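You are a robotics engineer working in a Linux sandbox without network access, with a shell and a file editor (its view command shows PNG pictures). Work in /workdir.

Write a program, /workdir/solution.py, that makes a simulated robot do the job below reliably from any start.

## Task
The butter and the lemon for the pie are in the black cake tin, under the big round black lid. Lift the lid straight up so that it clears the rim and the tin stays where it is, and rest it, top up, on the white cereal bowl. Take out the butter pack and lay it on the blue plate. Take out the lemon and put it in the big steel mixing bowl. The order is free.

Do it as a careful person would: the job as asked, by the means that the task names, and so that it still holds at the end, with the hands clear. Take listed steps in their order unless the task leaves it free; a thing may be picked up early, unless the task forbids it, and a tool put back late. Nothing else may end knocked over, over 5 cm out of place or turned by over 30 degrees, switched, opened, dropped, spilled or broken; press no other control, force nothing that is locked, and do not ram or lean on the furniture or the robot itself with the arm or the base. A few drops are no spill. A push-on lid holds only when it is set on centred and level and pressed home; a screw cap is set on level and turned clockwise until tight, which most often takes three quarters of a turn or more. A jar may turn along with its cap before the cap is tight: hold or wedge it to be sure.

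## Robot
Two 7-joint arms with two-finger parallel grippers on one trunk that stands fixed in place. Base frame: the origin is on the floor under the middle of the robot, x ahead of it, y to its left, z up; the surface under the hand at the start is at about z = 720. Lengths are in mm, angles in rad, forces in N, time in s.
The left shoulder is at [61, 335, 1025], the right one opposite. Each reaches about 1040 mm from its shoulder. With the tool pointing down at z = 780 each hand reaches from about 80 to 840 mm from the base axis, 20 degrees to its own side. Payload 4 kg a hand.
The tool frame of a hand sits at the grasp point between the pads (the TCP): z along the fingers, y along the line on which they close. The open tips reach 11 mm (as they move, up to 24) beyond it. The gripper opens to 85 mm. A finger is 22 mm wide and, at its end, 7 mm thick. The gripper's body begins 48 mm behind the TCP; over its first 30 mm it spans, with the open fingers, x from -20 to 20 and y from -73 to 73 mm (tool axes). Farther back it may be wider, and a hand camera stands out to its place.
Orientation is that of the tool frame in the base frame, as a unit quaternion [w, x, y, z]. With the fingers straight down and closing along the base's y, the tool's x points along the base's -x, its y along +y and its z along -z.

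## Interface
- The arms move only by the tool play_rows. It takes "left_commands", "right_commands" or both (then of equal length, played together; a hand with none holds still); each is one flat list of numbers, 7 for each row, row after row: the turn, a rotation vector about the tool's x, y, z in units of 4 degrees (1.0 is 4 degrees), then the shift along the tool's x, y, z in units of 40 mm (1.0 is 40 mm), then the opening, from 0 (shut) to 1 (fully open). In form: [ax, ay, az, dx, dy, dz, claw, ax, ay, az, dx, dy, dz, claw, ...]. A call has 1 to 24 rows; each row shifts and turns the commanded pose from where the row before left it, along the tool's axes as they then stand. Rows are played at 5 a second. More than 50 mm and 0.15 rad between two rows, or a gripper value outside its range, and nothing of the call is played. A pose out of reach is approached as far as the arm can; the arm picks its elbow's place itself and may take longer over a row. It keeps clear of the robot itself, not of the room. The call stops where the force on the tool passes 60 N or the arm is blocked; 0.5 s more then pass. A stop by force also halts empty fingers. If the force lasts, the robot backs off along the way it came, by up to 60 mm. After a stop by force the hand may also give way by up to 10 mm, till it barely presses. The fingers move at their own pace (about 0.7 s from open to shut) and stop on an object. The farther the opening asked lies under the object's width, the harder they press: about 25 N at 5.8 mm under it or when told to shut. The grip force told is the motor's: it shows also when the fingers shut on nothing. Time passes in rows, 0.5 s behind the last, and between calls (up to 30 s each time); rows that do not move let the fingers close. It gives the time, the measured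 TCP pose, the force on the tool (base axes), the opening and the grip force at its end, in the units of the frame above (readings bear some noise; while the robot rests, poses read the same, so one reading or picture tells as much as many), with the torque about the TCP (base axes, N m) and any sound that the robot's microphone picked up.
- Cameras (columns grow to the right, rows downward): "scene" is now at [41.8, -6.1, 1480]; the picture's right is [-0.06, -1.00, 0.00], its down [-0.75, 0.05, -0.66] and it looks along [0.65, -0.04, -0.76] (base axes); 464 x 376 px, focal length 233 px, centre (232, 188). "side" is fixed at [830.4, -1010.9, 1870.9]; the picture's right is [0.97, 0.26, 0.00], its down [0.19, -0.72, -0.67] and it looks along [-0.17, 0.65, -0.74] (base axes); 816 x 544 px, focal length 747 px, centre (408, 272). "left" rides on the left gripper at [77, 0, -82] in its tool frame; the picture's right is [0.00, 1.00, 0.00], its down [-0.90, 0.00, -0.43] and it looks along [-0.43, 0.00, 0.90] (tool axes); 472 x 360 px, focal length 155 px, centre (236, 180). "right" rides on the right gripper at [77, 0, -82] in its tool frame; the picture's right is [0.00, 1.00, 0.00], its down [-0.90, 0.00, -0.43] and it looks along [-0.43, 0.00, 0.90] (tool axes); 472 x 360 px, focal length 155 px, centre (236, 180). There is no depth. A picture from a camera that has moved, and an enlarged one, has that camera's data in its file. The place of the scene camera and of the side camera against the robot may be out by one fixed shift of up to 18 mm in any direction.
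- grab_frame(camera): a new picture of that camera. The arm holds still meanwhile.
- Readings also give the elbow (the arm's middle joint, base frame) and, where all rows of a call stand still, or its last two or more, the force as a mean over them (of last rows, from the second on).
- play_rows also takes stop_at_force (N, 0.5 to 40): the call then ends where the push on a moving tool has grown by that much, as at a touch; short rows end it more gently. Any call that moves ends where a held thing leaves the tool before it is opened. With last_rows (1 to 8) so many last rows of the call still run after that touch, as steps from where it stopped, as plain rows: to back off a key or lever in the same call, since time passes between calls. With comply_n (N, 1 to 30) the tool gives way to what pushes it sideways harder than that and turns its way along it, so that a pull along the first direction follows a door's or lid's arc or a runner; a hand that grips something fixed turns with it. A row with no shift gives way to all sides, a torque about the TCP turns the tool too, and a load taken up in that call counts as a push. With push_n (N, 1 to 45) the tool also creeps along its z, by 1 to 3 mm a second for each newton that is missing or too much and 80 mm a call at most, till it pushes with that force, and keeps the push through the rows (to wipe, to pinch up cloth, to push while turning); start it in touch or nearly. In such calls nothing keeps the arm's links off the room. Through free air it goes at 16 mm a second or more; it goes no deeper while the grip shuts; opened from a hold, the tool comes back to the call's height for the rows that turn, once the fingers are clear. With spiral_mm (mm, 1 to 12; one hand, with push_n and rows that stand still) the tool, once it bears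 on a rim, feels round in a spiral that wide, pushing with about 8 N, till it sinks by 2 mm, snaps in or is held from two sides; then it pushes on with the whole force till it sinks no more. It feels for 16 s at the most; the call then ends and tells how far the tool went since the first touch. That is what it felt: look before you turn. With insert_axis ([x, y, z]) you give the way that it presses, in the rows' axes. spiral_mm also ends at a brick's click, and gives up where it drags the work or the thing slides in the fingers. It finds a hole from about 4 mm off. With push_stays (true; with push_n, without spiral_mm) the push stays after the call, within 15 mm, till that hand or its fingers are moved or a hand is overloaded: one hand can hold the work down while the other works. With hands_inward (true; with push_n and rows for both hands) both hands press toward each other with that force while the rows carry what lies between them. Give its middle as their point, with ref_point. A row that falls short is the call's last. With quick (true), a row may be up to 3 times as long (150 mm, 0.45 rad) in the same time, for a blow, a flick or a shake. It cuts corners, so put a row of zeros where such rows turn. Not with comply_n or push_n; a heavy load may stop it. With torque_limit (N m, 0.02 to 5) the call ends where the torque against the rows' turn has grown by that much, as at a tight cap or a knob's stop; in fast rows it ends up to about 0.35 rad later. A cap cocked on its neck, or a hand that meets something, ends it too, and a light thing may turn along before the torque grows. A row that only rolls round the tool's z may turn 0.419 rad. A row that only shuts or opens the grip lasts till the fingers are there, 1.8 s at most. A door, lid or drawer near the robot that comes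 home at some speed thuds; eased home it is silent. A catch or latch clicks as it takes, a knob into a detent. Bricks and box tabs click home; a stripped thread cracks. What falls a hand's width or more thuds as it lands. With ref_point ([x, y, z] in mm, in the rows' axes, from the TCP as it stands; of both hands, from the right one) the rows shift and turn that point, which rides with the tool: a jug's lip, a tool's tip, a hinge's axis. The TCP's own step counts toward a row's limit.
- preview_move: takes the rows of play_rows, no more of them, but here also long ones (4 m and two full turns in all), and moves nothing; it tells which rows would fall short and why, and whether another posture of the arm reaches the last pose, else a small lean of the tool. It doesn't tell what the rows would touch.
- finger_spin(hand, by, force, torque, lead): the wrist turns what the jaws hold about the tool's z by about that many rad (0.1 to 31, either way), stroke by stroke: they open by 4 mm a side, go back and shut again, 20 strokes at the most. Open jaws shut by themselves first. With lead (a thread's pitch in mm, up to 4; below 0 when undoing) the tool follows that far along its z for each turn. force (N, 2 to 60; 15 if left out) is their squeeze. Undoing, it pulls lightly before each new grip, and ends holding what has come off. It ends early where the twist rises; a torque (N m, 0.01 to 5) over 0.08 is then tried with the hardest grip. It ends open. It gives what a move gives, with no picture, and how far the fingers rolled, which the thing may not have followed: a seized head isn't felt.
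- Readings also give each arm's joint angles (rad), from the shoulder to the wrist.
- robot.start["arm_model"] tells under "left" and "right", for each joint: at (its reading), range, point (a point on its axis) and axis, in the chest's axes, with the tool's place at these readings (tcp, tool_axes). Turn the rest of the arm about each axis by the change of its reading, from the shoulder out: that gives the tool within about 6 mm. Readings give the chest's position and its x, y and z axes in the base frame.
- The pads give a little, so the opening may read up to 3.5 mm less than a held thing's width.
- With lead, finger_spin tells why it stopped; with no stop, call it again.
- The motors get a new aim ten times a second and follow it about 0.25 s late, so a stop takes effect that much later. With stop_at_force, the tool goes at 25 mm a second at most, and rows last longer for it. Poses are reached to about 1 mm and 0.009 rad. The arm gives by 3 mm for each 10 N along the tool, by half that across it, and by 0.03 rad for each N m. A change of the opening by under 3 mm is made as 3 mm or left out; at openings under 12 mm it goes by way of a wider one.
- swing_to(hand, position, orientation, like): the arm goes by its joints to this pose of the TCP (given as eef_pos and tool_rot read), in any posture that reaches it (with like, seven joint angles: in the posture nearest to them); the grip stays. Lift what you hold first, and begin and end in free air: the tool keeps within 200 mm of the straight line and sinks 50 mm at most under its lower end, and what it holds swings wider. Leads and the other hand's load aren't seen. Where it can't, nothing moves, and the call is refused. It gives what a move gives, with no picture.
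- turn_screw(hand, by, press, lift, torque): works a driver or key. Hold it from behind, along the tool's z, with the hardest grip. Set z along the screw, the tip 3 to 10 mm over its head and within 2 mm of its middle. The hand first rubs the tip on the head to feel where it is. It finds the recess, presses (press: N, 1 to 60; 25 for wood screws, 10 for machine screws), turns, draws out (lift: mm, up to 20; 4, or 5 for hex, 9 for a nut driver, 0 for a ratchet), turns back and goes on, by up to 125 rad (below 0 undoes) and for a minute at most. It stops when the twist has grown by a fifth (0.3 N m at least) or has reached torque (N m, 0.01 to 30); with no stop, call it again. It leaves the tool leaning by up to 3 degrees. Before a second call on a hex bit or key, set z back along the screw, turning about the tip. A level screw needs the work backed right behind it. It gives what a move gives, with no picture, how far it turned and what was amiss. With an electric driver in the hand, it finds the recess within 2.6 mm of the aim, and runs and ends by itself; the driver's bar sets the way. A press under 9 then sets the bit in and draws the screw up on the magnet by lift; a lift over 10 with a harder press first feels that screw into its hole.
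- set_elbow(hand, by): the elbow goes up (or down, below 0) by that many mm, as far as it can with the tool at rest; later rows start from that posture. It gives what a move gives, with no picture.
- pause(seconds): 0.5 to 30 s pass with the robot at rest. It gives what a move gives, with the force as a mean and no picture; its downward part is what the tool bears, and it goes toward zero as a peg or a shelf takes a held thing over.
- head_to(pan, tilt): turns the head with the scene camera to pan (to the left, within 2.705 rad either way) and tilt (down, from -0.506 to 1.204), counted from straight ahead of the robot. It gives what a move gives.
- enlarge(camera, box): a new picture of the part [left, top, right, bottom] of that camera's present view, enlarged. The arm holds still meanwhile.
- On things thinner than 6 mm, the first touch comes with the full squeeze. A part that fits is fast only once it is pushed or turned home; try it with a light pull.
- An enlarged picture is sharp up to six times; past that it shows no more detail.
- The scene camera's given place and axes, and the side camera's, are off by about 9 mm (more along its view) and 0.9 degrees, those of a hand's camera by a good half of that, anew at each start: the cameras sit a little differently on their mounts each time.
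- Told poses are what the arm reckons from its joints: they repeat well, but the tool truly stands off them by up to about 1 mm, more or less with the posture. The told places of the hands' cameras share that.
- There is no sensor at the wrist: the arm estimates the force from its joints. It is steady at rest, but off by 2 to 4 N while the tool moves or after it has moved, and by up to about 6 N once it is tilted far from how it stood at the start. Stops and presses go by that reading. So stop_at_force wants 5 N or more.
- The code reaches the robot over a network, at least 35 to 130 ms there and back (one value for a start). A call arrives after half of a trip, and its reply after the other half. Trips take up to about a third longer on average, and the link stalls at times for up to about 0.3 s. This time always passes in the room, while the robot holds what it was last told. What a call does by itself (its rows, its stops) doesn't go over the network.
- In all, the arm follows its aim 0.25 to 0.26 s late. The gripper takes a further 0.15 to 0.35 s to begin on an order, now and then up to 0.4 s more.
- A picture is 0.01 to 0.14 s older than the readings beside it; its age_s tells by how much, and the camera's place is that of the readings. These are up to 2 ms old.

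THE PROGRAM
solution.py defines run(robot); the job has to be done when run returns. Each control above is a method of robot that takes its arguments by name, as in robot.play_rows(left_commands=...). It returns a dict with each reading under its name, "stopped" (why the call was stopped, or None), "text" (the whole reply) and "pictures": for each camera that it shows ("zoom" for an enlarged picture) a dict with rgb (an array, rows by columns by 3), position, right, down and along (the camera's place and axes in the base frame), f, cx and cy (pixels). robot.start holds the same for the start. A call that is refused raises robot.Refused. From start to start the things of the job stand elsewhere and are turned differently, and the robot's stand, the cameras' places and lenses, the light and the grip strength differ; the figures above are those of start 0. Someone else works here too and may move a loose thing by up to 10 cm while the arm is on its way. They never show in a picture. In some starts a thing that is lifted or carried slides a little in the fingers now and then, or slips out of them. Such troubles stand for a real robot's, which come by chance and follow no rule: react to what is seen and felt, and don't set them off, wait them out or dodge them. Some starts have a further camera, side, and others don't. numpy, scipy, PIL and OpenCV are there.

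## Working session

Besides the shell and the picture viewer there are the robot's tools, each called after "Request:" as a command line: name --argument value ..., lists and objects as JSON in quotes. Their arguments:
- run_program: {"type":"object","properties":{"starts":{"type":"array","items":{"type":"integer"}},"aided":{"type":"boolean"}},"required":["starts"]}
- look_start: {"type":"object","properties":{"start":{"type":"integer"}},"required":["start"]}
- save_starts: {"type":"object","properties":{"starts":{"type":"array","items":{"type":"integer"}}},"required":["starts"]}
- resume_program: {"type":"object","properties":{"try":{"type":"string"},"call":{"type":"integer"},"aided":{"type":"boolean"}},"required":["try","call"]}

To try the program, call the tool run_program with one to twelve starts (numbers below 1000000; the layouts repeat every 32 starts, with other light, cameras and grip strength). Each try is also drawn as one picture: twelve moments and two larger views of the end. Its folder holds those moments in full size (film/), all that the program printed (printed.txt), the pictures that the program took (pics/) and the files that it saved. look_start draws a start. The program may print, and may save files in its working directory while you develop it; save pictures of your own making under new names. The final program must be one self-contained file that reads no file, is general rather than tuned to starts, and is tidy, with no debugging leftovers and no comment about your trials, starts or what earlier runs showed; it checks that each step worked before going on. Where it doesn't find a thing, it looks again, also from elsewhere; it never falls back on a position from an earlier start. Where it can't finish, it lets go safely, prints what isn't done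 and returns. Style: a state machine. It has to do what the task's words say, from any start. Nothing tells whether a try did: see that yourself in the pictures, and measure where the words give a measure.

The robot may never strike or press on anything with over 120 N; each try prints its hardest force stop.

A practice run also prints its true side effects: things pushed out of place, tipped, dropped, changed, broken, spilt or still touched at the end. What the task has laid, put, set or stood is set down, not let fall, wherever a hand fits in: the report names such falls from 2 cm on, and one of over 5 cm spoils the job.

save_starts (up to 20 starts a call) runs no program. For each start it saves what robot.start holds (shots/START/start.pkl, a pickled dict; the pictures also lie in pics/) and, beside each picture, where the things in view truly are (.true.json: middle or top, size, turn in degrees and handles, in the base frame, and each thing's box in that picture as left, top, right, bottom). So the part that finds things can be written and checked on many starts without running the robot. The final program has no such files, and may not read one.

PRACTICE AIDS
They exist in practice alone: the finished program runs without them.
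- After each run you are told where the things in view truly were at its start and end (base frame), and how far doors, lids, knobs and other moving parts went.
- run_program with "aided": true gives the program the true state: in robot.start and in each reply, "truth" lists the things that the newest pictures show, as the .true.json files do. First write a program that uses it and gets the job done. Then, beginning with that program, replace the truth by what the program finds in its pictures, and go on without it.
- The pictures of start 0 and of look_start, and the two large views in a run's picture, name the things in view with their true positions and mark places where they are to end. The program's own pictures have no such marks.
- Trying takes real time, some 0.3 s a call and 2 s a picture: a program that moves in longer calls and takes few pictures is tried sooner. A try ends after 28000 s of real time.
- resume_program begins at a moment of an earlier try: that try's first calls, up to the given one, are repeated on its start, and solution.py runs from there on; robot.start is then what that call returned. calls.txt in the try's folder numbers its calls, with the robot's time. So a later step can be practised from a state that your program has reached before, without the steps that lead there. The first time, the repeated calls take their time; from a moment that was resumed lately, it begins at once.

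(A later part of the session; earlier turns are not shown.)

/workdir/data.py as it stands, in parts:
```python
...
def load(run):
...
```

```bash
cd /workdir; cat src/d_round.py src/d_item.py src/z_dev.py build.sh; cat runs/037_start74/printed.txt | head; cat runs/037_start74/dev.txt | head -20; ls runs/037_start74
```

```text
# ---------------------------------------------------------------- finding round things

GRID = 2.5
SPOKES = deg(np.arange(0, 360, 3))
OUTWARD = np.column_stack([*unit(SPOKES), 0 * SPOKES])
# A sighting's lift is how much higher than assumed the thing seems to stand, going by its size.
Sighting = namedtuple("Sighting", "view thing at lift pixels score")


def ring_map(view, thing, edge, middle, reach):
    """Places about the middle, and for each how round the picture is there and how well its colour suits."""
    radius, height, _ = edge
    border, half = int(radius / GRID) + 4, int(reach / GRID)
    steps = GRID * np.arange(-half - border, half + border + 1)
    grid = middle + np.stack(np.broadcast_arrays(steps[:, None], steps[None, :], height), axis=-1)
    rgb, inside = view.sample(grid, max(0.5, 0.5 * GRID / view.mm_per_pixel(middle)))
    along_x, along_y = np.gradient(cv2.GaussianBlur(np.log(rgb + 25), (0, 0), 0.7), axis=(0, 1))
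    slope = along_x + 1j * along_y
    grain = inside * (slope ** 2).sum(axis=-1) / ((np.abs(slope) ** 2).sum(axis=-1) + 0.0005)
    steps = GRID * np.arange(-border, border + 1)
    offset = steps[:, None] + 1j * steps[None, :]
    ring, disc = np.exp(-0.5 * ((np.abs(offset) - radius) / GRID) ** 2), 1.0 * (np.abs(offset) < 0.9 * radius)

    def average(image, weights):
        def summed(values, factors):
            return signal.fftconvolve(values, factors / np.abs(weights).sum(), mode="valid").real
        return summed(image, weights) / np.maximum(summed(inside, np.abs(weights)), 0.7)

    return (grid[border:-border, border:-border] - height * UP,
            average(grain, ring * np.exp(-2j * np.angle(offset))),
            average(inside * view.likeness(thing.colour, rgb), disc))


def trace(view, at, edge, window):
    """The pixels of an edge, sought within a window about its expected place."""
    radius, height, shade = edge
    steps = np.linspace(-window, window, 41)
    points = at + height * UP + (radius + steps[:, None]) * OUTWARD[:, None]
    rgb, inside = view.sample(points)
    rgb = ndimage.gaussian_filter(rgb, (0.7, 1, 0), mode=("wrap", "nearest", "nearest"))
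    around, across = np.gradient(rgb, radius * SPOKES, steps, axis=(0, 1))
    strength = shade * across.mean(axis=-1) if shade else np.sqrt((across ** 2).mean(axis=-1))
    peak = np.argmax(strength * np.exp(-0.5 * (steps / window) ** 2), axis=1)
    found = np.arange(len(SPOKES)), peak
    clear = (inside[found] & (np.abs(steps[peak]) < window) & (strength[found] * view.mm_per_pixel(points[found]) > 0.8)
             & (strength[found] ** 2 > 4 * (around[found] ** 2).mean(axis=-1)))
    return view.project(points[found][clear])


def edge_errors(view, thing, at, pixels):
    """How many pixels each traced point lies off its edge, if the thing stands at that place."""
    errors = []
    for (radius, height, _), traced in zip(thing.edges, pixels):
        points = view.on_level(traced, at[2] + height)
        errors.append((np.hypot(*(points - at)[:, :2].T) - radius) / view.mm_per_pixel(points))
    return np.concatenate(errors)


def roundness(view, at, edge):
    """How well the picture's lines run along an edge: 1 all the way round, 0 by chance."""
    ring = at + edge[1] * UP + edge[0] * OUTWARD
    probes = np.stack([OUTWARD, -OUTWARD, np.cross(UP, OUTWARD), np.cross(OUTWARD, UP)])
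    pixels = max(1.8 / view.mm_per_pixel(ring.mean(axis=0)), 1.0)       # between opposite probes
    rgb, inside = view.sample(ring + 0.5 * pixels * view.mm_per_pixel(ring)[:, None] * probes, 0.7 * pixels)
    across, around = ((rgb[0::2] - rgb[1::2]) ** 2).mean(axis=-1)
    return (inside[0] * (across - around) / (across + around + 1)).mean() / max(inside[0].mean(), 0.7)


def fit_round(view, thing, guess, colour):
    """Fit a thing to its edges, starting from a guessed place."""
    top = thing.height * UP
    at, shift, pixel = guess, np.zeros(3), view.mm_per_pixel(guess + top)
    # A calibrated hand camera shows what stands on the table in its true size.
    free = np.array([1, 1, thing is LID or view.camera == "scene" or not view.mount.any()])
    for window in pixel + thing.radius * np.array([0.075, 0.05, 0.025, 0.017]):
        pixels = [trace(view, at, edge, window) for edge in thing.edges]
        shift = least_squares(lambda s: np.append(edge_errors(view, thing, guess + free * s, pixels), s / 20), shift,
                              loss="cauchy", f_scale=0.12 * window / pixel).x
        at = guess + free * shift
    score = np.mean([roundness(view, at, edge) for edge in thing.edges]) * min(0.2 + 1.3 * colour, 1)
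    on_level = view.on_level(view.project(at + top)[None], guess[2] + thing.height)[0] - top
    return Sighting(view, thing, on_level, at[2] - guess[2], pixels, score)


def find_round(view, thing, middle, reach, others=(), leniency=0.0):
    """The best sighting of a thing within reach of the middle and on its level, clear of the others; or None."""
    maps = [ring_map(view, thing, edge, middle, reach) for edge in thing.edges]
    places, _, colour = maps[0]
    scores = np.mean([ring_scores for _, ring_scores, _ in maps], axis=0) * (0.2 + colour)
    for other, at in others:
        scores[np.linalg.norm((places - at)[..., :2], axis=-1) < 0.7 * (thing.radius + other.radius)] = -1
    sightings = []
    for _ in range(4):
        best = np.unravel_index(np.argmax(scores), scores.shape)
        if scores[best] > 0.05:
            sightings.append(fit_round(view, thing, places[best], colour[best]))
        scores[np.linalg.norm(places - places[best], axis=-1) < 10] = -1
    plausible = [s for s in sightings if s.score > thing.least_score - leniency
                 and abs(s.lift) < 10 + 0.06 * np.linalg.norm(s.at - view.told_origin)]
    return max(plausible, key=lambda sighting: sighting.score, default=None)


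def adjust_mounts(sightings):
    """Adjust the cameras' mounts till the sightings agree. Gives the things' places and the worst misfit in mm."""
    mounts = {s.view.camera: s.view.mount for s in sightings}
    places = {s.thing: s.at.copy() for s in sightings}
    spread = np.concatenate([np.repeat((12.0, 0.011) if camera == "scene" else (4.0, 0.007), 3) for camera in mounts])

    def errors(values):
        for mount, value in zip(mounts.values(), (values[:len(spread)] * spread).reshape(-1, 6)):
            mount[:] = value
        for at, value in zip(places.values(), values[len(spread):].reshape(-1, 2)):
            at[:2] = value
        found = [edge_errors(s.view, s.thing, places[s.thing], s.pixels) for s in sightings]
        # Only the lid's edges are sharp enough to go by their size.
        return [e if s.thing is LID else e - e.mean() for s, e in zip(sightings, found)]

    values = least_squares(lambda v: np.append(0.15 * np.arcsinh(np.concatenate(errors(v))), v[:len(spread)]),
                           np.concatenate([0 * spread] + [at[:2] for at in places.values()])).x
    return places, max(np.median(np.abs(e)) * s.view.mm_per_pixel(s.at) for s, e in zip(sightings, errors(values)))


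# ---------------------------------------------------------------- finding the lemon and the butter

COMPASS = unit(deg(np.arange(0, 360, 10)))


def skin(item, size):
    """Points on the item's surface, about its middle."""
    if item is BUTTER:
        return np.array(list(itertools.product((-0.49, 0.49), repeat=3))) * size
    around, along = (a.ravel() for a in np.meshgrid(deg(np.arange(0, 360, 15)), deg(np.arange(-90, 91, 10))))
    return np.column_stack([0.47 * np.sin(along), *(0.5 * np.cos(along) * unit(around))]) * size


def fit_item(view, item, size, hull, floor):
    """Fit the item, lying on a level, to a blob's outline. Gives the misfit in mm and how it lies."""
    z, points = floor + size[2] / 2, skin(item, size)
    extent = (hull @ COMPASS).max(axis=0) + 0.5
    flat = view.on_level(hull, z)[:, :2]

    def errors(v):
        outline = view.project(np.array([v[0], v[1], z]) + Rotation.from_rotvec(v[2] * UP).apply(points))
        return (outline @ COMPASS).max(axis=0) - extent

    guesses = [np.array([*(flat.min(axis=0) + flat.max(axis=0)) / 2, yaw]) for yaw in deg(np.arange(0, 180, 15))]
    guess = min(guesses, key=lambda v: np.abs(errors(v)).sum())
    x, y, yaw = least_squares(errors, guess, loss="soft_l1", f_scale=0.7, x_scale=[1, 1, 0.03]).x
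    centre = np.array([x, y, z])
    return np.abs(errors([x, y, yaw])).mean() * view.mm_per_pixel(centre), Lying(item, centre, yaw, size)


def find_item(view, item, floor, allowed):
    """How the item lies on a level, if a blob of its colour among the allowed pixels has its shape; or None."""
    mask = allowed & (view.likeness(item.colour, cv2.GaussianBlur(view.rgb, (0, 0), 0.8)) > 0.5)
    mask = ndimage.binary_opening(mask, np.ones((2, 2)))
    # The butter's print cuts its colour into patches, which are joined here.
    join = 15.0 * view.focal / (view.told_origin[2] - floor) if item is BUTTER else 1.0
    blobs, count = ndimage.label(ndimage.distance_transform_edt(~mask) <= join)
    fits = []
    for blob in range(1, count + 1):
        pixels = np.argwhere(mask & (blobs == blob))[:, ::-1].astype(np.float32)
        if len(pixels) > 30:
            hull = cv2.convexHull(pixels)[:, 0]
            if 2000 < cv2.contourArea(view.on_level(hull, floor + 25)[:, :2].astype(np.float32)) < 20000:
                fits += [fit_item(view, item, size, hull, floor) for size in item.sizes]
    misfit, lying = min(fits, key=lambda fit: fit[0], default=(np.inf, None))
    return lying if misfit < 6.0 else None


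def disc_mask(view, centre, radius):
    """The pixels that look through a level disc."""
    rows, columns = np.indices(view.rgb.shape[:2])
    points = view.on_level(np.column_stack([columns.ravel(), rows.ravel()]), centre[2])
    return (np.hypot(*(points - centre)[:, :2].T) < radius).reshape(rows.shape)


def shows_in_goal(view, item, at):
    """Whether the lemon's yellow or the butter's print shows in its goal, which stands at that place."""
    steps, height = np.arange(-120.0, 121.0, 1.5), max(item.goal.height, 30.0)
    offsets = np.stack(np.broadcast_arrays(steps[:, None], steps[None, :], height), axis=-1)
    rgb, inside = view.sample(at + offsets)
    inside &= np.linalg.norm(offsets[..., :2], axis=-1) < item.goal.radius - 15
    if item is LEMON:
        marks = view.likeness("yellow", rgb) > 0.5
    else:
        marks = ndimage.white_tophat(rgb[..., 0], 7) > 0.2 * view.white
    return 1.5 ** 2 * (marks & inside).sum() > 550.0



# development logging only
import pickle as _pk
_log = open("dev.txt", "w")
def _say(*a):
    print(*a, file=_log); _log.flush()
def _r(v): return np.round(v, 1).tolist()
_fr = find_round
def find_round(view, thing, *a, **k):
    s = _fr(view, thing, *a, **k)
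    _say("   find", view.camera, thing.name, s and (_r(s.at), round(float(s.lift), 1), round(float(s.score), 2)))
    return s
_fi = find_item
def find_item(view, item, *a):
    s = _fi(view, item, *a)
    _say("   item", view.camera, item.name, s and (_r(s.centre), round(float(np.degrees(s.yaw))), s.size))
    return s
_am = adjust_mounts
def adjust_mounts(s):
    p, m = _am(s)
    _say("   misfit %.2f" % m, {t.name: _r(v) for t, v in p.items()})
    _pk.dump({x.view.camera: x.view.mount for x in s}, open("mounts.pkl", "wb"))
    return p, m
_sg = shows_in_goal
def shows_in_goal(view, item, at):
    s = _sg(view, item, at); _say("   shows", view.camera, item.name, s); return s
_fo = Arms.follow
def _follow(self, paths, **o):
    ok = _fo(self, paths, **o)
    if not ok or o or len(list(paths.values())[0]) == 2:
        _say("   follow", ok, o, [(h, _r(self.pose(h)[:3]), _r(self.pose(h)[:3] - p[-1][:3]), _r(self.now[h + "_ft_force"]), self.gap(h), self.squeeze(h)) for h, p in paths.items()], self.now["stopped"])
    return ok
Arms.follow = _follow
def _wrap(cls, n):
    f = getattr(cls, n)
    def g(self, *a):
        arms = getattr(self, "arms", self)
        _say(n, "t=%.0f" % arms.now["time_s"])
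        r = f(self, *a)
        if n in ("carry_over", "swing", "lay_lid"): _say("   joints", [np.round(arms.now[h + "_joint angles"], 1).tolist() for h in HANDS])
        if r is not None and not callable(r): _say("   ->", n, r if not isinstance(r, np.ndarray) else _r(r))
        return r
    g.__name__ = n
    setattr(cls, n, g)
for _n in "survey calibrate take_lid lay_lid leave_lid return_lid carry_over see_lid holds_lid seek_item take_item shift_item put_item leave_item let_go".split(): _wrap(Job, _n)
for _n in ("swing", "feasible"): _wrap(Arms, _n)
#!/bin/sh
cd /workdir
cat src/a_head.py src/b_motion.py src/c_plan.py src/d_view.py src/d_round.py src/d_item.py src/e_eyes.py src/f_job.py > solution.py
[ "$1" = dev ] && cat src/z_dev.py >> solution.py
python3 -m py_compile solution.py && wc -l solution.py
survey: no such method
survey: no such method
survey: no such method
survey: no such method
survey: no such method
survey: no such method
survey: no such method
survey: no such method
survey: no such method
survey: no such method
survey t=0
feasible t=0
   -> feasible True
feasible t=0
   -> feasible True
let_go t=3
survey t=4
let_go t=4
survey t=6
let_go t=6
survey t=7
let_go t=7
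survey t=8
let_go t=8
survey t=9
let_go t=9
survey t=10
let_go t=10
survey t=12
let_go t=12
calls.txt
dev.txt
film
film.png
pics
printed.txt
solution.py
```

Request:
save_starts --starts '[74,107,95,79]'

```text
shots/74: start.pkl, pics/000_scene.true.json, pics/000_right.true.json, pics/000_left.true.json, pics/000_side.true.json
shots/107: start.pkl, pics/000_scene.true.json, pics/000_right.true.json, pics/000_left.true.json, pics/000_side.true.json
shots/95: start.pkl, pics/000_scene.true.json, pics/000_right.true.json, pics/000_left.true.json, pics/000_side.true.json
shots/79: start.pkl, pics/000_scene.true.json, pics/000_right.true.json, pics/000_left.true.json, pics/000_side.true.json
```

```bash
cd /workdir; for s in 107 95 79; do echo == $s; cat runs/037_start$s/printed.txt; done; cat runs/037_start107/dev.txt | cut -c1-220 | head -120
```

```text
== 107
take_item: the lemon is not where it was
take_item: the lemon is not where it was
take_item: the lemon is not where it was
take_item: the lemon is not where it was
take_item: the lemon is not where it was
Not done: the lemon is not in the steel bowl.
== 95
calibrate: the right hand does not see the cereal bowl
calibrate: the right hand does not see the cereal bowl
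calibrate: the right hand does not see the cereal bowl
calibrate: the right hand does not see the cereal bowl
calibrate: the right hand does not see the cereal bowl
Not done: the lid is not on the cereal bowl; the lemon is not in the steel bowl; the butter is not on the plate.
== 79
calibrate: the right hand does not see the cereal bowl
calibrate: the right hand does not see the cereal bowl
Done.
survey t=0
feasible t=0
   -> feasible True
feasible t=0
   -> feasible True
   find scene lid ([459.6, 95.2, 795.0], 2.4, 0.81)
   find scene plate ([719.8, 142.6, 720.0], 2.1, 0.78)
   find scene steel bowl ([818.6, -150.2, 720.0], 5.0, 0.81)
   find scene cereal bowl ([436.4, -134.4, 720.0], -16.6, 0.94)
calibrate t=5
   find left lid ([450.5, 87.8, 795.0], -0.5, 0.8)
   find left lid ([440.9, 91.0, 795.0], -1.0, 0.93)
   find left lid ([438.3, 100.6, 795.0], 1.9, 0.83)
   find left lid ([438.3, 100.7, 795.0], -1.2, 0.92)
feasible t=27
   -> feasible True
   find right lid ([445.4, 108.3, 795.0], -2.1, 0.89)
   find right lid ([441.2, 100.2, 795.0], -1.1, 0.9)
   find right lid ([444.7, 92.2, 795.0], -0.2, 0.84)
   find right lid ([445.2, 90.4, 795.0], -6.0, 0.94)
   find right cereal bowl ([422.5, -138.4, 720.0], -8.1, 0.89)
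feasible t=55
   -> feasible True
   find scene lid ([459.9, 95.4, 795.0], 2.5, 0.87)
   find scene cereal bowl ([436.3, -134.1, 720.0], -13.5, 0.97)
   misfit 0.78 {'lid': [450.6, 99.4, 795.0], 'cereal bowl': [428.2, -130.6, 720.0]}
   find scene plate ([709.2, 147.4, 720.0], -1.5, 0.79)
   find scene steel bowl ([808.5, -144.7, 720.0], 1.6, 0.89)
take_lid t=58
swing t=58
   joints [[-1.2, 0.8, -2.0, 1.8, 0.7, 1.8, 1.4], [-0.4, -0.0, -0.1, 1.8, 0.0, 1.3, 2.6]]
swing t=63
   joints [[-1.2, 0.8, -2.0, 1.8, 0.7, 1.8, 1.4], [-1.3, 0.9, -2.1, 1.8, 0.8, 1.8, 1.5]]
see_lid t=73
   find left lid ([450.2, 99.0, 795.0], -0.2, 0.92)
   find right lid ([450.7, 99.2, 795.0], 0.3, 0.92)
   -> see_lid [[450.2, 98.9, 794.8], [450.7, 99.1, 795.3]]
   follow True {'stop_at_force': 12} [('left', [450.4, 242.7, 824.5], [-0.0, -0.3, -0.1], [-1.1, 0.1, -0.6], 85.3, 0.0), ('right', [449.9, -45.1, 824.2], [-0.5, -0.1, -0.4], [-1.0, -1.9, -2.3], 85.3, 0.1)] None
see_lid t=80
   find left lid ([450.0, 97.9, 795.1], 0.5, 0.83)
   find right lid ([450.7, 98.7, 795.1], -0.0, 0.87)
   -> see_lid [[450.0, 98.5, 795.6], [450.7, 98.7, 795.1]]
   follow True {'stop_at_force': 12} [('left', [450.0, 211.4, 787.4], [-0.4, -0.2, -0.4], [-0.1, -0.1, -1.0], 85.3, 0.0), ('right', [450.3, -13.9, 787.1], [-0.1, 0.5, -0.7], [-0.2, -0.9, -2.5], 85.3, 0.1)] None
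holds_lid t=91
   -> holds_lid True
lay_lid t=91
   find scene cereal bowl ([426.2, -129.5, 720.0], -0.6, 0.79)
carry_over t=91
feasible t=91
   -> feasible True
   joints [[1.8, 0.6, 0.7, 2.2, -1.1, -0.1, 0.3], [-0.3, 1.4, -1.5, 1.0, 0.7, 1.9, 1.9]]
   -> carry_over (array([ 428.16164995, -130.63593306,  788.        ]), np.float64(1.0995574287564276))
holds_lid t=98
   -> holds_lid True
   find scene cereal bowl None
   follow True {'stop_at_force': 15} [('left', [338.0, -85.4, 784.5], [-3.7, 1.2, 0.0], [-1.6, 0.5, -1.0], 85.3, 0.5), ('right', [516.9, -176.2, 784.9], [2.3, -1.5, 0.4], [2.3, -3.8, -2.0], 85.3, 0.1)] None
   follow True {'stop_at_force': 12} [('left', [338.3, -85.6, 772.5], [-3.4, 1.0, 2.0], [-3.4, 1.5, 3.1], 85.5, 0.1), ('right', [517.0, -176.3, 772.0], [2.4, -1.6, 1.5], [3.8, -3.2, 0.1], 85.3, 0.5)] None
see_lid t=105
   find left lid ([428.3, -132.7, 788.0], 0.6, 0.75)
   find right lid ([429.7, -132.7, 788.0], -0.6, 0.87)
   -> see_lid [[427.5, -132.2, 788.6], [429.0, -132.4, 787.4]]
   joints [[1.8, 0.3, 0.5, 2.2, -2.0, -0.4, 1.2], [-0.2, 1.3, -1.4, 0.7, 0.7, 2.1, 2.0]]
leave_lid t=112
see_lid t=112
   find left lid ([427.2, -131.8, 788.0], 0.1, 0.89)
   find right lid ([429.4, -132.4, 788.0], -0.8, 0.91)
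   -> see_lid [[427.2, -131.8, 788.1], [429.0, -132.3, 787.2]]
feasible t=113
   -> feasible False
feasible t=113
   -> feasible True
swing t=117
   joints [[0.0, -0.0, 0.2, 1.8, 0.0, 1.3, 2.5], [-1.4, 0.7, -1.9, 1.8, 0.7, 1.6, 1.7]]
swing t=124
   joints [[0.0, -0.0, 0.2, 1.8, 0.0, 1.3, 2.5], [-0.5, 0.0, -0.1, 1.8, 0.0, 1.3, 2.6]]
seek_item t=130
   find right cake tin ([450.5, 99.5, 720.0], 0.0, 0.84)
   item right lemon ([447.6, 46.1, 752.5], 94, (86.0, 58.0, 57.0))
   item right butter ([451.1, 140.7, 744.0], 1, (100.0, 62.0, 40.0))
take_item t=135
   find right cake tin ([450.4, 99.5, 720.0], 0.0, 0.8)
   item right lemon None
let_go t=138
survey t=140
feasible t=141
   -> feasible True
   find scene lid ([425.5, -131.3, 795.0], -2.9, 0.88)
   find scene plate ([709.2, 147.5, 720.0], -3.5, 0.87)
   find scene steel bowl ([808.1, -144.1, 720.0], 1.2, 0.81)
   find scene cake tin ([450.3, 98.9, 720.0], -2.7, 0.85)
seek_item t=145
   find left cake tin ([449.0, 99.0, 720.0], 0.0, 0.84)
   item left lemon ([446.6, 44.8, 752.5], 96, (86.0, 58.0, 57.0))
   item left butter ([448.7, 142.5, 744.0], 1, (100.0, 62.0, 40.0))
take_item t=154
   find left cake tin ([449.2, 99.7, 720.0], 0.0, 0.68)
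   item left butter ([450.0, 141.6, 744.0], 0, (100.0, 62.0, 40.0))
   follow True {} [('left', [449.5, 141.3, 872.5], [-0.5, -0.3, -0.4], [1.1, 1.1, 0.0], 76.4, 0.0)] None
   follow True {'stop_at_force': 12} [('left', [450.4, 141.1, 773.0], [0.4, -0.5, 0.3], [0.3, -0.3, -0.5], 76.4, 0.1)] None
   follow True {} [('left', [450.6, 141.0, 773.8], [0.2, -0.1, 0.8], [-0.7, 1.0, 2.1], 60.8, 8.9)] None
put_item t=166
   find left plate None
   find scene plate None
   find left plate ([709.5, 149.6, 720.0], 0.0, 0.64)
   follow True {} [('left', [710.8, 149.9, 919.9], [1.3, 0.3, -0.1], [-0.3, 1.4, -1.6], 60.8, 8.8)] None
   follow True {'stop_at_force': 8} [('left', [709.4, 149.3, 824.4], [-0.1, -0.3, -0.3], [0.1, 0.9, -1.5], 60.8, 8.4)] None
   find left plate ([710.0, 149.5, 720.0], 0.0, 0.55)
   follow True {'stop_at_force': 8} [('left', [709.5, 149.8, 794.8], [0.0, 0.2, 0.1], [-0.5, 0.7, -1.9], 60.8, 8.9)] None
   follow False {'stop_at_force': 6} [('left', [709.5, 149.8, 775.8], [0.0, 0.2, 4.1], [1.0, 0.2, -0.5], 60.8, 8.5)] stopped in row 12 (left hand): the force on the tool changed by as much as was asked; the commanded pos
   follow True {} [('left', [709.7, 149.8, 775.9], [0.2, 0.0, 0.1], [1.1, 0.2, 1.3], 82.7, 0.1)] None
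leave_item t=186
   shows left butter True
feasible t=189
   -> feasible True
seek_item t=194
   find right cake tin ([450.5, 99.2, 720.0], 0.0, 0.85)
   item right lemon ([447.4, 46.2, 752.5], 92, (86.0, 58.0, 57.0))
   item right butter None
take_item t=199
   find right cake tin ([450.6, 99.6, 720.0], 0.0, 0.82)
```

```bash
cd /workdir; python3 -c "
import pickle
for s in (74,107):
    d=pickle.load(open(f'shots/{s}/start.pkl','rb'))
    print(s, [k for k in d.keys()])
    print(d['text'])
    for c,p in d['pictures'].items(): print(c, {k:(v if k!='rgb' else v.shape) for k,v in p.items()})
"; ls runs/037_start107/pics | head -80; cat runs/037_start107/calls.txt | sed -n 80,130p
```

```text
74 ['stopped', 'text', 'time_s', 'left_eef_pos', 'left_tool_rot', 'left_ft_force', 'left_ft_torque', 'left_finger_gap', 'left_finger_force', 'left_joint angles', 'left_elbow', 'right_eef_pos', 'right_tool_rot', 'right_ft_force', 'right_ft_torque', 'right_finger_gap', 'right_finger_force', 'right_joint angles', 'right_elbow', 'chest position', 'chest axes', 'pictures', 'arm_model']
time_s: 0.0
left_eef_pos: [400.6, 225.7, 1090.9]
left_tool_rot: [0.0, 0.001, 1.0, 0.0]
left_ft_force: [0.0, 0.0, 0.0]
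left_ft_torque: [0.0, 0.0, 0.0]
left_finger_gap: 85.3
left_finger_force: 0.1
left_joint angles: [-0.719, 0.475, -1.545, 1.574, 0.475, 1.557, 2.313]
left_elbow: [193.1, 462.0, 1402.0]
right_eef_pos: [365.0, -90.9, 1136.4]
right_tool_rot: [-0.001, -0.001, 1.0, 0.0]
right_ft_force: [0.0, 0.0, 0.0]
right_ft_torque: [0.0, 0.0, 0.0]
right_finger_gap: 85.3
right_finger_force: 0.0
right_joint angles: [0.592, 0.178, -0.089, 1.372, 0.016, 1.593, 2.464]
right_elbow: [124.1, -292.9, 1438.9]
chest position: [0.0, 0.0, 1024.9]
chest axes: [[1.0, -0.0002, 0.0], [0.0002, 1.0, 0.0], [0.0, 0.0, 1.0]]
scene {'position': array([1194.6, -835.5, 1820.4]), 'right': array([0.8421, 0.5393, 0.    ]), 'down': array([ 0.3884, -0.6065, -0.6938]), 'along': array([-0.3741,  0.5842, -0.7202]), 'f': 497.1, 'cx': 232.0, 'cy': 188.0, 'age_s': 0.064, 'rgb': (376, 464, 3)}
right {'position': array([ 288.5,  -91.3, 1218. ]), 'right': array([-8.0e-04,  1.0e+00,  1.1e-03]), 'down': array([9.018e-01, 2.000e-04, 4.322e-01]), 'along': array([ 0.4322,  0.0013, -0.9018]), 'f': 155.0, 'cx': 236.0, 'cy': 180.0, 'age_s': 0.024, 'rgb': (360, 472, 3)}
left {'position': array([ 323.7,  225.1, 1171.7]), 'right': array([0.0017, 1.    , 0.0016]), 'down': array([ 0.9014, -0.0023,  0.4329]), 'along': array([ 4.329e-01,  7.000e-04, -9.014e-01]), 'f': 155.0, 'cx': 236.0, 'cy': 180.0, 'age_s': 0.019, 'rgb': (360, 472, 3)}
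side {'position': array([ 500.2, 2222.4, 1795.3]), 'right': array([-0.9997, -0.0231,  0.    ]), 'down': array([-0.0093,  0.4015, -0.9158]), 'along': array([ 0.0212, -0.9156, -0.4016]), 'f': 747.3, 'cx': 408.0, 'cy': 272.0, 'age_s': 0.102, 'rgb': (544, 816, 3)}
107 ['stopped', 'text', 'time_s', 'left_eef_pos', 'left_tool_rot', 'left_ft_force', 'left_ft_torque', 'left_finger_gap', 'left_finger_force', 'left_joint angles', 'left_elbow', 'right_eef_pos', 'right_tool_rot', 'right_ft_force', 'right_ft_torque', 'right_finger_gap', 'right_finger_force', 'right_joint angles', 'right_elbow', 'chest position', 'chest axes', 'head pan, tilt', 'pictures', 'arm_model']
time_s: 0.0
left_eef_pos: [413.8, 200.3, 1121.2]
left_tool_rot: [0.0, 0.0, 1.0, 0.0]
left_ft_force: [0.0, 0.0, 0.0]
left_ft_torque: [0.0, 0.0, 0.0]
left_finger_gap: 85.3
left_finger_force: 0.1
left_joint angles: [-0.042, 0.18, -0.483, 1.44, 0.084, 1.543, 2.705]
left_elbow: [132.1, 338.9, 1439.0]
right_eef_pos: [433.0, -154.6, 1146.6]
right_tool_rot: [0.001, -0.001, 1.0, 0.001]
right_ft_force: [0.0, 0.0, 0.0]
right_ft_torque: [0.0, 0.0, 0.0]
right_finger_gap: 85.3
right_finger_force: 0.1
right_joint angles: [0.009, 0.29, -0.616, 1.25, 0.164, 1.651, 2.552]
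right_elbow: [176.1, -334.9, 1429.2]
chest position: [-0.0, 0.1, 1024.8]
chest axes: [[1.0, -0.0002, 0.0], [0.0002, 1.0, 0.0], [0.0, 0.0, 1.0]]
head pan, tilt: [-0.051, 0.986]
scene {'position': array([  31.5,   -4.4, 1467.9]), 'right': array([-0.0501, -0.9987,  0.    ]), 'down': array([-0.8324,  0.0417, -0.5526]), 'along': array([ 0.5519, -0.0277, -0.8335]), 'f': 236.0, 'cx': 232.0, 'cy': 188.0, 'age_s': 0.032, 'rgb': (376, 464, 3)}
right {'position': array([ 356.8, -155.7, 1227.9]), 'right': array([-1.e-03,  1.e+00,  9.e-04]), 'down': array([9.015e-01, 4.000e-04, 4.327e-01]), 'along': array([ 0.4327,  0.0012, -0.9015]), 'f': 155.0, 'cx': 236.0, 'cy': 180.0, 'age_s': 0.048, 'rgb': (360, 472, 3)}
left {'position': array([ 336.3,  199.5, 1202.3]), 'right': array([ 0.0011,  1.    , -0.0016]), 'down': array([ 9.021e-01, -3.000e-04,  4.316e-01]), 'along': array([ 0.4316, -0.0019, -0.9021]), 'f': 155.0, 'cx': 236.0, 'cy': 180.0, 'age_s': 0.024, 'rgb': (360, 472, 3)}
side {'position': array([1284. , -377.6, 1441.9]), 'right': array([0.4486, 0.8937, 0.    ]), 'down': array([ 0.577 , -0.2896, -0.7636]), 'along': array([-0.6825,  0.3426, -0.6456]), 'f': 527.5, 'cx': 408.0, 'cy': 272.0, 'age_s': 0.025, 'rgb': (544, 816, 3)}
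000_left.json
000_left.png
000_right.json
000_right.png
000_scene.json
000_scene.png
000_side.json
000_side.png
007_scene.json
007_scene.png
008_zoom.json
008_zoom.png
013_left.json
013_left.png
017_left.json
017_left.png
021_left.json
021_left.png
024_left.json
024_left.png
032_right.json
032_right.png
036_right.json
036_right.png
039_right.json
039_right.png
043_right.json
043_right.png
046_right.json
046_right.png
050_zoom.json
050_zoom.png
051_zoom.json
051_zoom.png
052_zoom.json
052_zoom.png
053_zoom.json
053_zoom.png
060_left.json
060_left.png
061_right.json
061_right.png
065_left.json
065_left.png
066_right.json
066_right.png
072_zoom.json
072_zoom.png
077_zoom.json
077_zoom.png
083_left.json
083_left.png
084_right.json
084_right.png
089_left.json
089_left.png
090_right.json
090_right.png
101_right.json
101_right.png
104_right.json
104_right.png
110_zoom.json
110_zoom.png
115_left.json
115_left.png
118_left.json
118_left.png
127_left.json
127_left.png
128_zoom.json
128_zoom.png
131_left.json
131_left.png
136_left.json
136_left.png
143_left.json
143_left.png
149_right.json
149_right.png
80 133.5 s play_rows
81 134.6 s pause
82 134.7 s grab_frame
83 137.0 s play_rows
84 138.1 s pause
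85 138.2 s grab_frame
86 139.5 s pause
87 140.7 s play_rows
88 140.8 s preview_move
89 145.0 s play_rows
90 145.1 s enlarge
91 150.1 s play_rows
92 153.2 s play_rows
93 154.3 s pause
94 154.4 s grab_frame
95 155.9 s play_rows
96 157.0 s pause
97 157.1 s grab_frame
98 158.3 s play_rows
99 162.9 s play_rows
100 164.3 s play_rows
101 165.9 s pause
102 167.9 s play_rows
103 169.0 s pause
104 169.1 s grab_frame
105 169.3 s enlarge
106 172.0 s play_rows
107 173.1 s pause
108 173.2 s grab_frame
109 174.2 s play_rows
110 178.6 s play_rows
111 179.7 s pause
112 179.8 s grab_frame
113 181.7 s play_rows
114 184.7 s play_rows
115 186.1 s play_rows
116 188.1 s play_rows
117 189.2 s pause
118 189.3 s grab_frame
119 189.4 s preview_move
120 194.2 s play_rows
121 198.2 s play_rows
122 199.3 s pause
123 199.4 s grab_frame
124 201.6 s play_rows
125 202.7 s pause
126 202.8 s grab_frame
127 204.1 s pause
128 205.3 s play_rows
129 205.4 s preview_move
130 209.5 s play_rows
```

Request:
look_start --start 74

```text
time_s: 0.0
left_eef_pos: [400.6, 225.7, 1090.9]
left_tool_rot: [0.0, 0.001, 1.0, 0.0]
left_ft_force: [0.0, 0.0, 0.0]
left_ft_torque: [0.0, 0.0, 0.0]
left_finger_gap: 85.3
left_finger_force: 0.1
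left_joint angles: [-0.719, 0.475, -1.545, 1.574, 0.475, 1.557, 2.313]
left_elbow: [193.1, 462.0, 1402.0]
right_eef_pos: [365.0, -90.9, 1136.4]
right_tool_rot: [-0.001, -0.001, 1.0, 0.0]
right_ft_force: [0.0, 0.0, 0.0]
right_ft_torque: [0.0, 0.0, 0.0]
right_finger_gap: 85.3
right_finger_force: 0.0
right_joint angles: [0.592, 0.178, -0.089, 1.372, 0.016, 1.593, 2.464]
right_elbow: [124.1, -292.9, 1438.9]
chest position: [0.0, 0.0, 1024.9]
chest axes: [[1.0, -0.0002, 0.0], [0.0002, 1.0, 0.0], [0.0, 0.0, 1.0]]
pictures: runs/039_start74/pics/000_scene.png, runs/039_start74/pics/000_right.png, runs/039_start74/pics/000_left.png, runs/039_start74/pics/000_side.png
```

View /workdir/runs/039_start74/pics/000_scene.png

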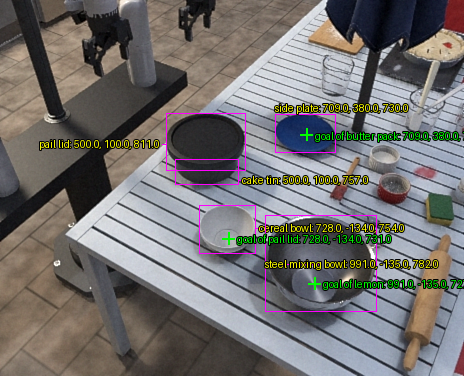

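```bash
cd /workdir; python3 -c "
import pickle,glob,numpy as np
for f in sorted(glob.glob('shots/*/start.pkl'), key=lambda f:int(f.split('/')[1])):
    d=pickle.load(open(f,'rb'))
    p=d['pictures']['scene']
    print(f, 'head' if 'head pan, tilt' in d else 'NOHEAD', np.round(p['position']), p['f'], p['rgb'].shape, list(d['pictures']), d['chest position'], d['pictures']['left']['f'])
"
```

```text
shots/0/start.pkl head [  42.   -6. 1480.] 232.6 (376, 464, 3) ['scene', 'right', 'left', 'side'] [-0.0, -0.1, 1024.7] 155.0
shots/1/start.pkl head [  44.  -32. 1489.] 180.2 (376, 464, 3) ['scene', 'right', 'left', 'side'] [0.2, 0.0, 1024.7] 155.0
shots/2/start.pkl head [  32.   16. 1470.] 178.4 (376, 464, 3) ['scene', 'right', 'left', 'side'] [-0.0, -0.1, 1024.8] 155.0
shots/3/start.pkl head [  36.   -5. 1472.] 208.4 (376, 464, 3) ['scene', 'right', 'left', 'side'] [-0.1, 0.1, 1024.8] 155.0
shots/4/start.pkl head [  48.    0. 1488.] 176.5 (376, 464, 3) ['scene', 'right', 'left', 'side'] [-0.1, 0.0, 1024.9] 155.0
shots/5/start.pkl head [  38.   -2. 1475.] 190.4 (376, 464, 3) ['scene', 'right', 'left', 'side'] [0.0, -0.0, 1024.9] 155.0
shots/6/start.pkl head [  46.   13. 1487.] 207.0 (376, 464, 3) ['scene', 'right', 'left', 'side'] [-0.1, -0.4, 1024.8] 155.0
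shots/7/start.pkl head [  47.    2. 1486.] 221.4 (376, 464, 3) ['scene', 'right', 'left', 'side'] [0.1, 0.1, 1024.9] 155.0
shots/8/start.pkl head [  36.  -11. 1474.] 177.2 (376, 464, 3) ['scene', 'right', 'left', 'side'] [0.0, 0.0, 1024.7] 155.0
shots/9/start.pkl head [  48.   21. 1492.] 187.6 (376, 464, 3) ['scene', 'right', 'left', 'side'] [0.0, 0.0, 1024.8] 155.0
shots/10/start.pkl head [  36.   12. 1473.] 191.0 (376, 464, 3) ['scene', 'right', 'left', 'side'] [-0.2, 0.1, 1024.9] 155.0
shots/11/start.pkl head [  27.  -23. 1467.] 205.7 (376, 464, 3) ['scene', 'right', 'left', 'side'] [0.0, 0.0, 1024.8] 155.0
shots/12/start.pkl head [  39.  -18. 1479.] 202.6 (376, 464, 3) ['scene', 'right', 'left', 'side'] [-0.1, -0.1, 1024.8] 155.0
shots/13/start.pkl head [  31.   24. 1470.] 190.2 (376, 464, 3) ['scene', 'right', 'left', 'side'] [-0.1, 0.0, 1024.7] 155.0
shots/14/start.pkl head [ 4.700e+01 -1.000e+00  1.487e+03] 229.4 (376, 464, 3) ['scene', 'right', 'left', 'side'] [0.2, 0.0, 1024.8] 155.0
shots/15/start.pkl head [  32.  -16. 1469.] 193.8 (376, 464, 3) ['scene', 'right', 'left', 'side'] [0.0, -0.0, 1024.6] 155.0
shots/16/start.pkl head [  50.  -20. 1494.] 175.8 (376, 464, 3) ['scene', 'right', 'left', 'side'] [0.0, 0.0, 1024.9] 155.0
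shots/17/start.pkl head [  47.    4. 1488.] 206.9 (376, 464, 3) ['scene', 'right', 'left', 'side'] [-0.0, 0.1, 1024.9] 155.0
shots/18/start.pkl head [  32.   19. 1470.] 197.1 (376, 464, 3) ['scene', 'right', 'left', 'side'] [-0.1, -0.1, 1024.9] 155.0
shots/19/start.pkl head [  35.  -17. 1473.] 227.1 (376, 464, 3) ['scene', 'right', 'left', 'side'] [0.1, -0.0, 1024.9] 155.0
shots/20/start.pkl head [  46.   -7. 1485.] 210.8 (376, 464, 3) ['scene', 'right', 'left', 'side'] [0.0, -0.1, 1024.8] 155.0
shots/21/start.pkl head [  25.  -27. 1466.] 199.1 (376, 464, 3) ['scene', 'right', 'left', 'side'] [-0.1, -0.1, 1025.0] 155.0
shots/22/start.pkl head [  51.  -14. 1496.] 218.1 (376, 464, 3) ['scene', 'right', 'left', 'side'] [0.1, 0.0, 1024.9] 155.0
shots/23/start.pkl head [ 4.90e+01 -1.00e+00  1.49e+03] 231.1 (376, 464, 3) ['scene', 'right', 'left', 'side'] [-0.0, 0.0, 1024.8] 155.0
shots/24/start.pkl head [  33.  -12. 1471.] 215.1 (376, 464, 3) ['scene', 'right', 'left', 'side'] [0.0, 0.1, 1024.7] 155.0
shots/25/start.pkl head [  41.  -18. 1481.] 235.5 (376, 464, 3) ['scene', 'right', 'left', 'side'] [-0.2, -0.1, 1024.8] 155.0
shots/26/start.pkl head [  35.  -12. 1472.] 206.3 (376, 464, 3) ['scene', 'right', 'left', 'side'] [0.1, 0.0, 1024.7] 155.0
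shots/27/start.pkl head [  36.    5. 1473.] 190.6 (376, 464, 3) ['scene', 'right', 'left', 'side'] [-0.0, 0.1, 1024.7] 155.0
shots/28/start.pkl head [  45.  -18. 1487.] 190.0 (376, 464, 3) ['scene', 'right', 'left', 'side'] [-0.1, 0.1, 1024.8] 155.0
shots/29/start.pkl head [  34.  -23. 1474.] 184.1 (376, 464, 3) ['scene', 'right', 'left', 'side'] [0.0, 0.1, 1024.9] 155.0
shots/30/start.pkl head [  49.   16. 1492.] 176.2 (376, 464, 3) ['scene', 'right', 'left', 'side'] [-0.0, 0.0, 1024.7] 155.0
shots/31/start.pkl head [  41.    4. 1479.] 240.9 (376, 464, 3) ['scene', 'right', 'left', 'side'] [-0.1, -0.2, 1024.7] 155.0
shots/74/start.pkl NOHEAD [1195. -836. 1820.] 497.1 (376, 464, 3) ['scene', 'right', 'left', 'side'] [0.0, 0.0, 1024.9] 155.0
shots/79/start.pkl head [  29.  -11. 1466.] 200.9 (376, 464, 3) ['scene', 'right', 'left', 'side'] [0.1, -0.0, 1024.9] 155.0
shots/95/start.pkl head [  49.   15. 1492.] 235.8 (376, 464, 3) ['scene', 'right', 'left', 'side'] [0.1, -0.0, 1024.8] 155.0
shots/107/start.pkl head [  32.   -4. 1468.] 236.0 (376, 464, 3) ['scene', 'right', 'left', 'side'] [-0.0, 0.1, 1024.8] 155.0
```

Request:
save_starts --starts '[128,129,130,131,132,133,134,135,136,137,138,139,140,141,142,143,144,145,146,147]'

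```text
shots/128: start.pkl, pics/000_scene.true.json, pics/000_right.true.json, pics/000_left.true.json, pics/000_side.true.json
shots/129: start.pkl, pics/000_scene.true.json, pics/000_right.true.json, pics/000_left.true.json, pics/000_side.true.json
shots/130: start.pkl, pics/000_scene.true.json, pics/000_right.true.json, pics/000_left.true.json, pics/000_side.true.json
shots/131: start.pkl, pics/000_scene.true.json, pics/000_right.true.json, pics/000_left.true.json, pics/000_side.true.json
shots/132: start.pkl, pics/000_scene.true.json, pics/000_right.true.json, pics/000_left.true.json, pics/000_side.true.json
shots/133: start.pkl, pics/000_scene.true.json, pics/000_right.true.json, pics/000_left.true.json, pics/000_side.true.json
shots/134: start.pkl, pics/000_scene.true.json, pics/000_right.true.json, pics/000_left.true.json, pics/000_side.true.json
shots/135: start.pkl, pics/000_scene.true.json, pics/000_right.true.json, pics/000_left.true.json, pics/000_side.true.json
shots/136: start.pkl, pics/000_scene.true.json, pics/000_right.true.json, pics/000_left.true.json, pics/000_side.true.json
shots/137: start.pkl, pics/000_scene.true.json, pics/000_right.true.json, pics/000_left.true.json, pics/000_side.true.json
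shots/138: start.pkl, pics/000_scene.true.json, pics/000_right.true.json, pics/000_left.true.json, pics/000_side.true.json
shots/139: start.pkl, pics/000_scene.true.json, pics/000_right.true.json, pics/000_left.true.json, pics/000_side.true.json
shots/140: start.pkl, pics/000_scene.true.json, pics/000_right.true.json, pics/000_left.true.json, pics/000_side.true.json
shots/141: start.pkl, pics/000_scene.true.json, pics/000_right.true.json, pics/000_left.true.json, pics/000_side.true.json
shots/142: start.pkl, pics/000_scene.true.json, pics/000_right.true.json, pics/000_left.true.json, pics/000_side.true.json
shots/143: start.pkl, pics/000_scene.true.json, pics/000_right.true.json, pics/000_left.true.json, pics/000_side.true.json
shots/144: start.pkl, pics/000_scene.true.json, pics/000_right.true.json, pics/000_left.true.json, pics/000_side.true.json
shots/145: start.pkl, pics/000_scene.true.json, pics/000_right.true.json, pics/000_left.true.json, pics/000_side.true.json
shots/146: start.pkl, pics/000_scene.true.json, pics/000_right.true.json, pics/000_left.true.json, pics/000_side.true.json
shots/147: start.pkl, pics/000_scene.true.json, pics/000_right.true.json, pics/000_left.true.json, pics/000_side.true.json
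```

Request:
save_starts --starts '[148,149,150,151,152,153,154,155,156,157,158,159,160,161,162,163,164,165,166,167]'

```text
shots/148: start.pkl, pics/000_scene.true.json, pics/000_right.true.json, pics/000_left.true.json, pics/000_side.true.json
shots/149: start.pkl, pics/000_scene.true.json, pics/000_right.true.json, pics/000_left.true.json, pics/000_side.true.json
shots/150: start.pkl, pics/000_scene.true.json, pics/000_right.true.json, pics/000_left.true.json, pics/000_side.true.json
shots/151: start.pkl, pics/000_scene.true.json, pics/000_right.true.json, pics/000_left.true.json, pics/000_side.true.json
shots/152: start.pkl, pics/000_scene.true.json, pics/000_right.true.json, pics/000_left.true.json, pics/000_side.true.json
shots/153: start.pkl, pics/000_scene.true.json, pics/000_right.true.json, pics/000_left.true.json, pics/000_side.true.json
shots/154: start.pkl, pics/000_scene.true.json, pics/000_right.true.json, pics/000_left.true.json, pics/000_side.true.json
shots/155: start.pkl, pics/000_scene.true.json, pics/000_right.true.json, pics/000_left.true.json, pics/000_side.true.json
shots/156: start.pkl, pics/000_scene.true.json, pics/000_right.true.json, pics/000_left.true.json, pics/000_side.true.json
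shots/157: start.pkl, pics/000_scene.true.json, pics/000_right.true.json, pics/000_left.true.json, pics/000_side.true.json
shots/158: start.pkl, pics/000_scene.true.json, pics/000_right.true.json, pics/000_left.true.json, pics/000_side.true.json
shots/159: start.pkl, pics/000_scene.true.json, pics/000_right.true.json, pics/000_left.true.json, pics/000_side.true.json
shots/160: start.pkl, pics/000_scene.true.json, pics/000_right.true.json, pics/000_left.true.json, pics/000_side.true.json
shots/161: start.pkl, pics/000_scene.true.json, pics/000_right.true.json, pics/000_left.true.json, pics/000_side.true.json
shots/162: start.pkl, pics/000_scene.true.json, pics/000_right.true.json, pics/000_left.true.json, pics/000_side.true.json
shots/163: start.pkl, pics/000_scene.true.json, pics/000_right.true.json, pics/000_left.true.json, pics/000_side.true.json
shots/164: start.pkl, pics/000_scene.true.json, pics/000_right.true.json, pics/000_left.true.json, pics/000_side.true.json
shots/165: start.pkl, pics/000_scene.true.json, pics/000_right.true.json, pics/000_left.true.json, pics/000_side.true.json
shots/166: start.pkl, pics/000_scene.true.json, pics/000_right.true.json, pics/000_left.true.json, pics/000_side.true.json
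shots/167: start.pkl, pics/000_scene.true.json, pics/000_right.true.json, pics/000_left.true.json, pics/000_side.true.json
```

Request:
save_starts --starts '[5000,5001,5002,5003,5004,5005,5006,5007,5008,5009,5010,5011,5012,5013,5014,5015,5016,5017,5018,5019]'

```text
shots/5000: start.pkl, pics/000_scene.true.json, pics/000_right.true.json, pics/000_left.true.json, pics/000_side.true.json
shots/5001: start.pkl, pics/000_scene.true.json, pics/000_right.true.json, pics/000_left.true.json, pics/000_side.true.json
shots/5002: start.pkl, pics/000_scene.true.json, pics/000_right.true.json, pics/000_left.true.json, pics/000_side.true.json
shots/5003: start.pkl, pics/000_scene.true.json, pics/000_right.true.json, pics/000_left.true.json, pics/000_side.true.json
shots/5004: start.pkl, pics/000_scene.true.json, pics/000_right.true.json, pics/000_left.true.json, pics/000_side.true.json
shots/5005: start.pkl, pics/000_scene.true.json, pics/000_right.true.json, pics/000_left.true.json, pics/000_side.true.json
shots/5006: start.pkl, pics/000_scene.true.json, pics/000_right.true.json, pics/000_left.true.json, pics/000_side.true.json
shots/5007: start.pkl, pics/000_scene.true.json, pics/000_right.true.json, pics/000_left.true.json, pics/000_side.true.json
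shots/5008: start.pkl, pics/000_scene.true.json, pics/000_right.true.json, pics/000_left.true.json, pics/000_side.true.json
shots/5009: start.pkl, pics/000_scene.true.json, pics/000_right.true.json, pics/000_left.true.json, pics/000_side.true.json
shots/5010: start.pkl, pics/000_scene.true.json, pics/000_right.true.json, pics/000_left.true.json, pics/000_side.true.json
shots/5011: start.pkl, pics/000_scene.true.json, pics/000_right.true.json, pics/000_left.true.json, pics/000_side.true.json
shots/5012: start.pkl, pics/000_scene.true.json, pics/000_right.true.json, pics/000_left.true.json, pics/000_side.true.json
shots/5013: start.pkl, pics/000_scene.true.json, pics/000_right.true.json, pics/000_left.true.json, pics/000_side.true.json
shots/5014: start.pkl, pics/000_scene.true.json, pics/000_right.true.json, pics/000_left.true.json, pics/000_side.true.json
shots/5015: start.pkl, pics/000_scene.true.json, pics/000_right.true.json, pics/000_left.true.json, pics/000_side.true.json
shots/5016: start.pkl, pics/000_scene.true.json, pics/000_right.true.json, pics/000_left.true.json, pics/000_side.true.json
shots/5017: start.pkl, pics/000_scene.true.json, pics/000_right.true.json, pics/000_left.true.json, pics/000_side.true.json
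shots/5018: start.pkl, pics/000_scene.true.json, pics/000_right.true.json, pics/000_left.true.json, pics/000_side.true.json
shots/5019: start.pkl, pics/000_scene.true.json, pics/000_right.true.json, pics/000_left.true.json, pics/000_side.true.json
```

Request:
save_starts --starts '[700020,700021,700022,700023,700024,700025,700026,700027,700028,700029,700030,700031,700032,700033,700034,700035,700036,700037,700038,700039]'

```text
shots/700020: start.pkl, pics/000_scene.true.json, pics/000_right.true.json, pics/000_left.true.json, pics/000_side.true.json
shots/700021: start.pkl, pics/000_scene.true.json, pics/000_right.true.json, pics/000_left.true.json, pics/000_side.true.json
shots/700022: start.pkl, pics/000_scene.true.json, pics/000_right.true.json, pics/000_left.true.json, pics/000_side.true.json
shots/700023: start.pkl, pics/000_scene.true.json, pics/000_right.true.json, pics/000_left.true.json, pics/000_side.true.json
shots/700024: start.pkl, pics/000_scene.true.json, pics/000_right.true.json, pics/000_left.true.json, pics/000_side.true.json
shots/700025: start.pkl, pics/000_scene.true.json, pics/000_right.true.json, pics/000_left.true.json, pics/000_side.true.json
shots/700026: start.pkl, pics/000_scene.true.json, pics/000_right.true.json, pics/000_left.true.json, pics/000_side.true.json
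shots/700027: start.pkl, pics/000_scene.true.json, pics/000_right.true.json, pics/000_left.true.json, pics/000_side.true.json
shots/700028: start.pkl, pics/000_scene.true.json, pics/000_right.true.json, pics/000_left.true.json, pics/000_side.true.json
shots/700029: start.pkl, pics/000_scene.true.json, pics/000_right.true.json, pics/000_left.true.json, pics/000_side.true.json
shots/700030: start.pkl, pics/000_scene.true.json, pics/000_right.true.json, pics/000_left.true.json, pics/000_side.true.json
shots/700031: start.pkl, pics/000_scene.true.json, pics/000_right.true.json, pics/000_left.true.json, pics/000_side.true.json
shots/700032: start.pkl, pics/000_scene.true.json, pics/000_right.true.json, pics/000_left.true.json, pics/000_side.true.json
shots/700033: start.pkl, pics/000_scene.true.json, pics/000_right.true.json, pics/000_left.true.json, pics/000_side.true.json
shots/700034: start.pkl, pics/000_scene.true.json, pics/000_right.true.json, pics/000_left.true.json, pics/000_side.true.json
shots/700035: start.pkl, pics/000_scene.true.json, pics/000_right.true.json, pics/000_left.true.json, pics/000_side.true.json
shots/700036: start.pkl, pics/000_scene.true.json, pics/000_right.true.json, pics/000_left.true.json, pics/000_side.true.json
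shots/700037: start.pkl, pics/000_scene.true.json, pics/000_right.true.json, pics/000_left.true.json, pics/000_side.true.json
shots/700038: start.pkl, pics/000_scene.true.json, pics/000_right.true.json, pics/000_left.true.json, pics/000_side.true.json
shots/700039: start.pkl, pics/000_scene.true.json, pics/000_right.true.json, pics/000_left.true.json, pics/000_side.true.json
```

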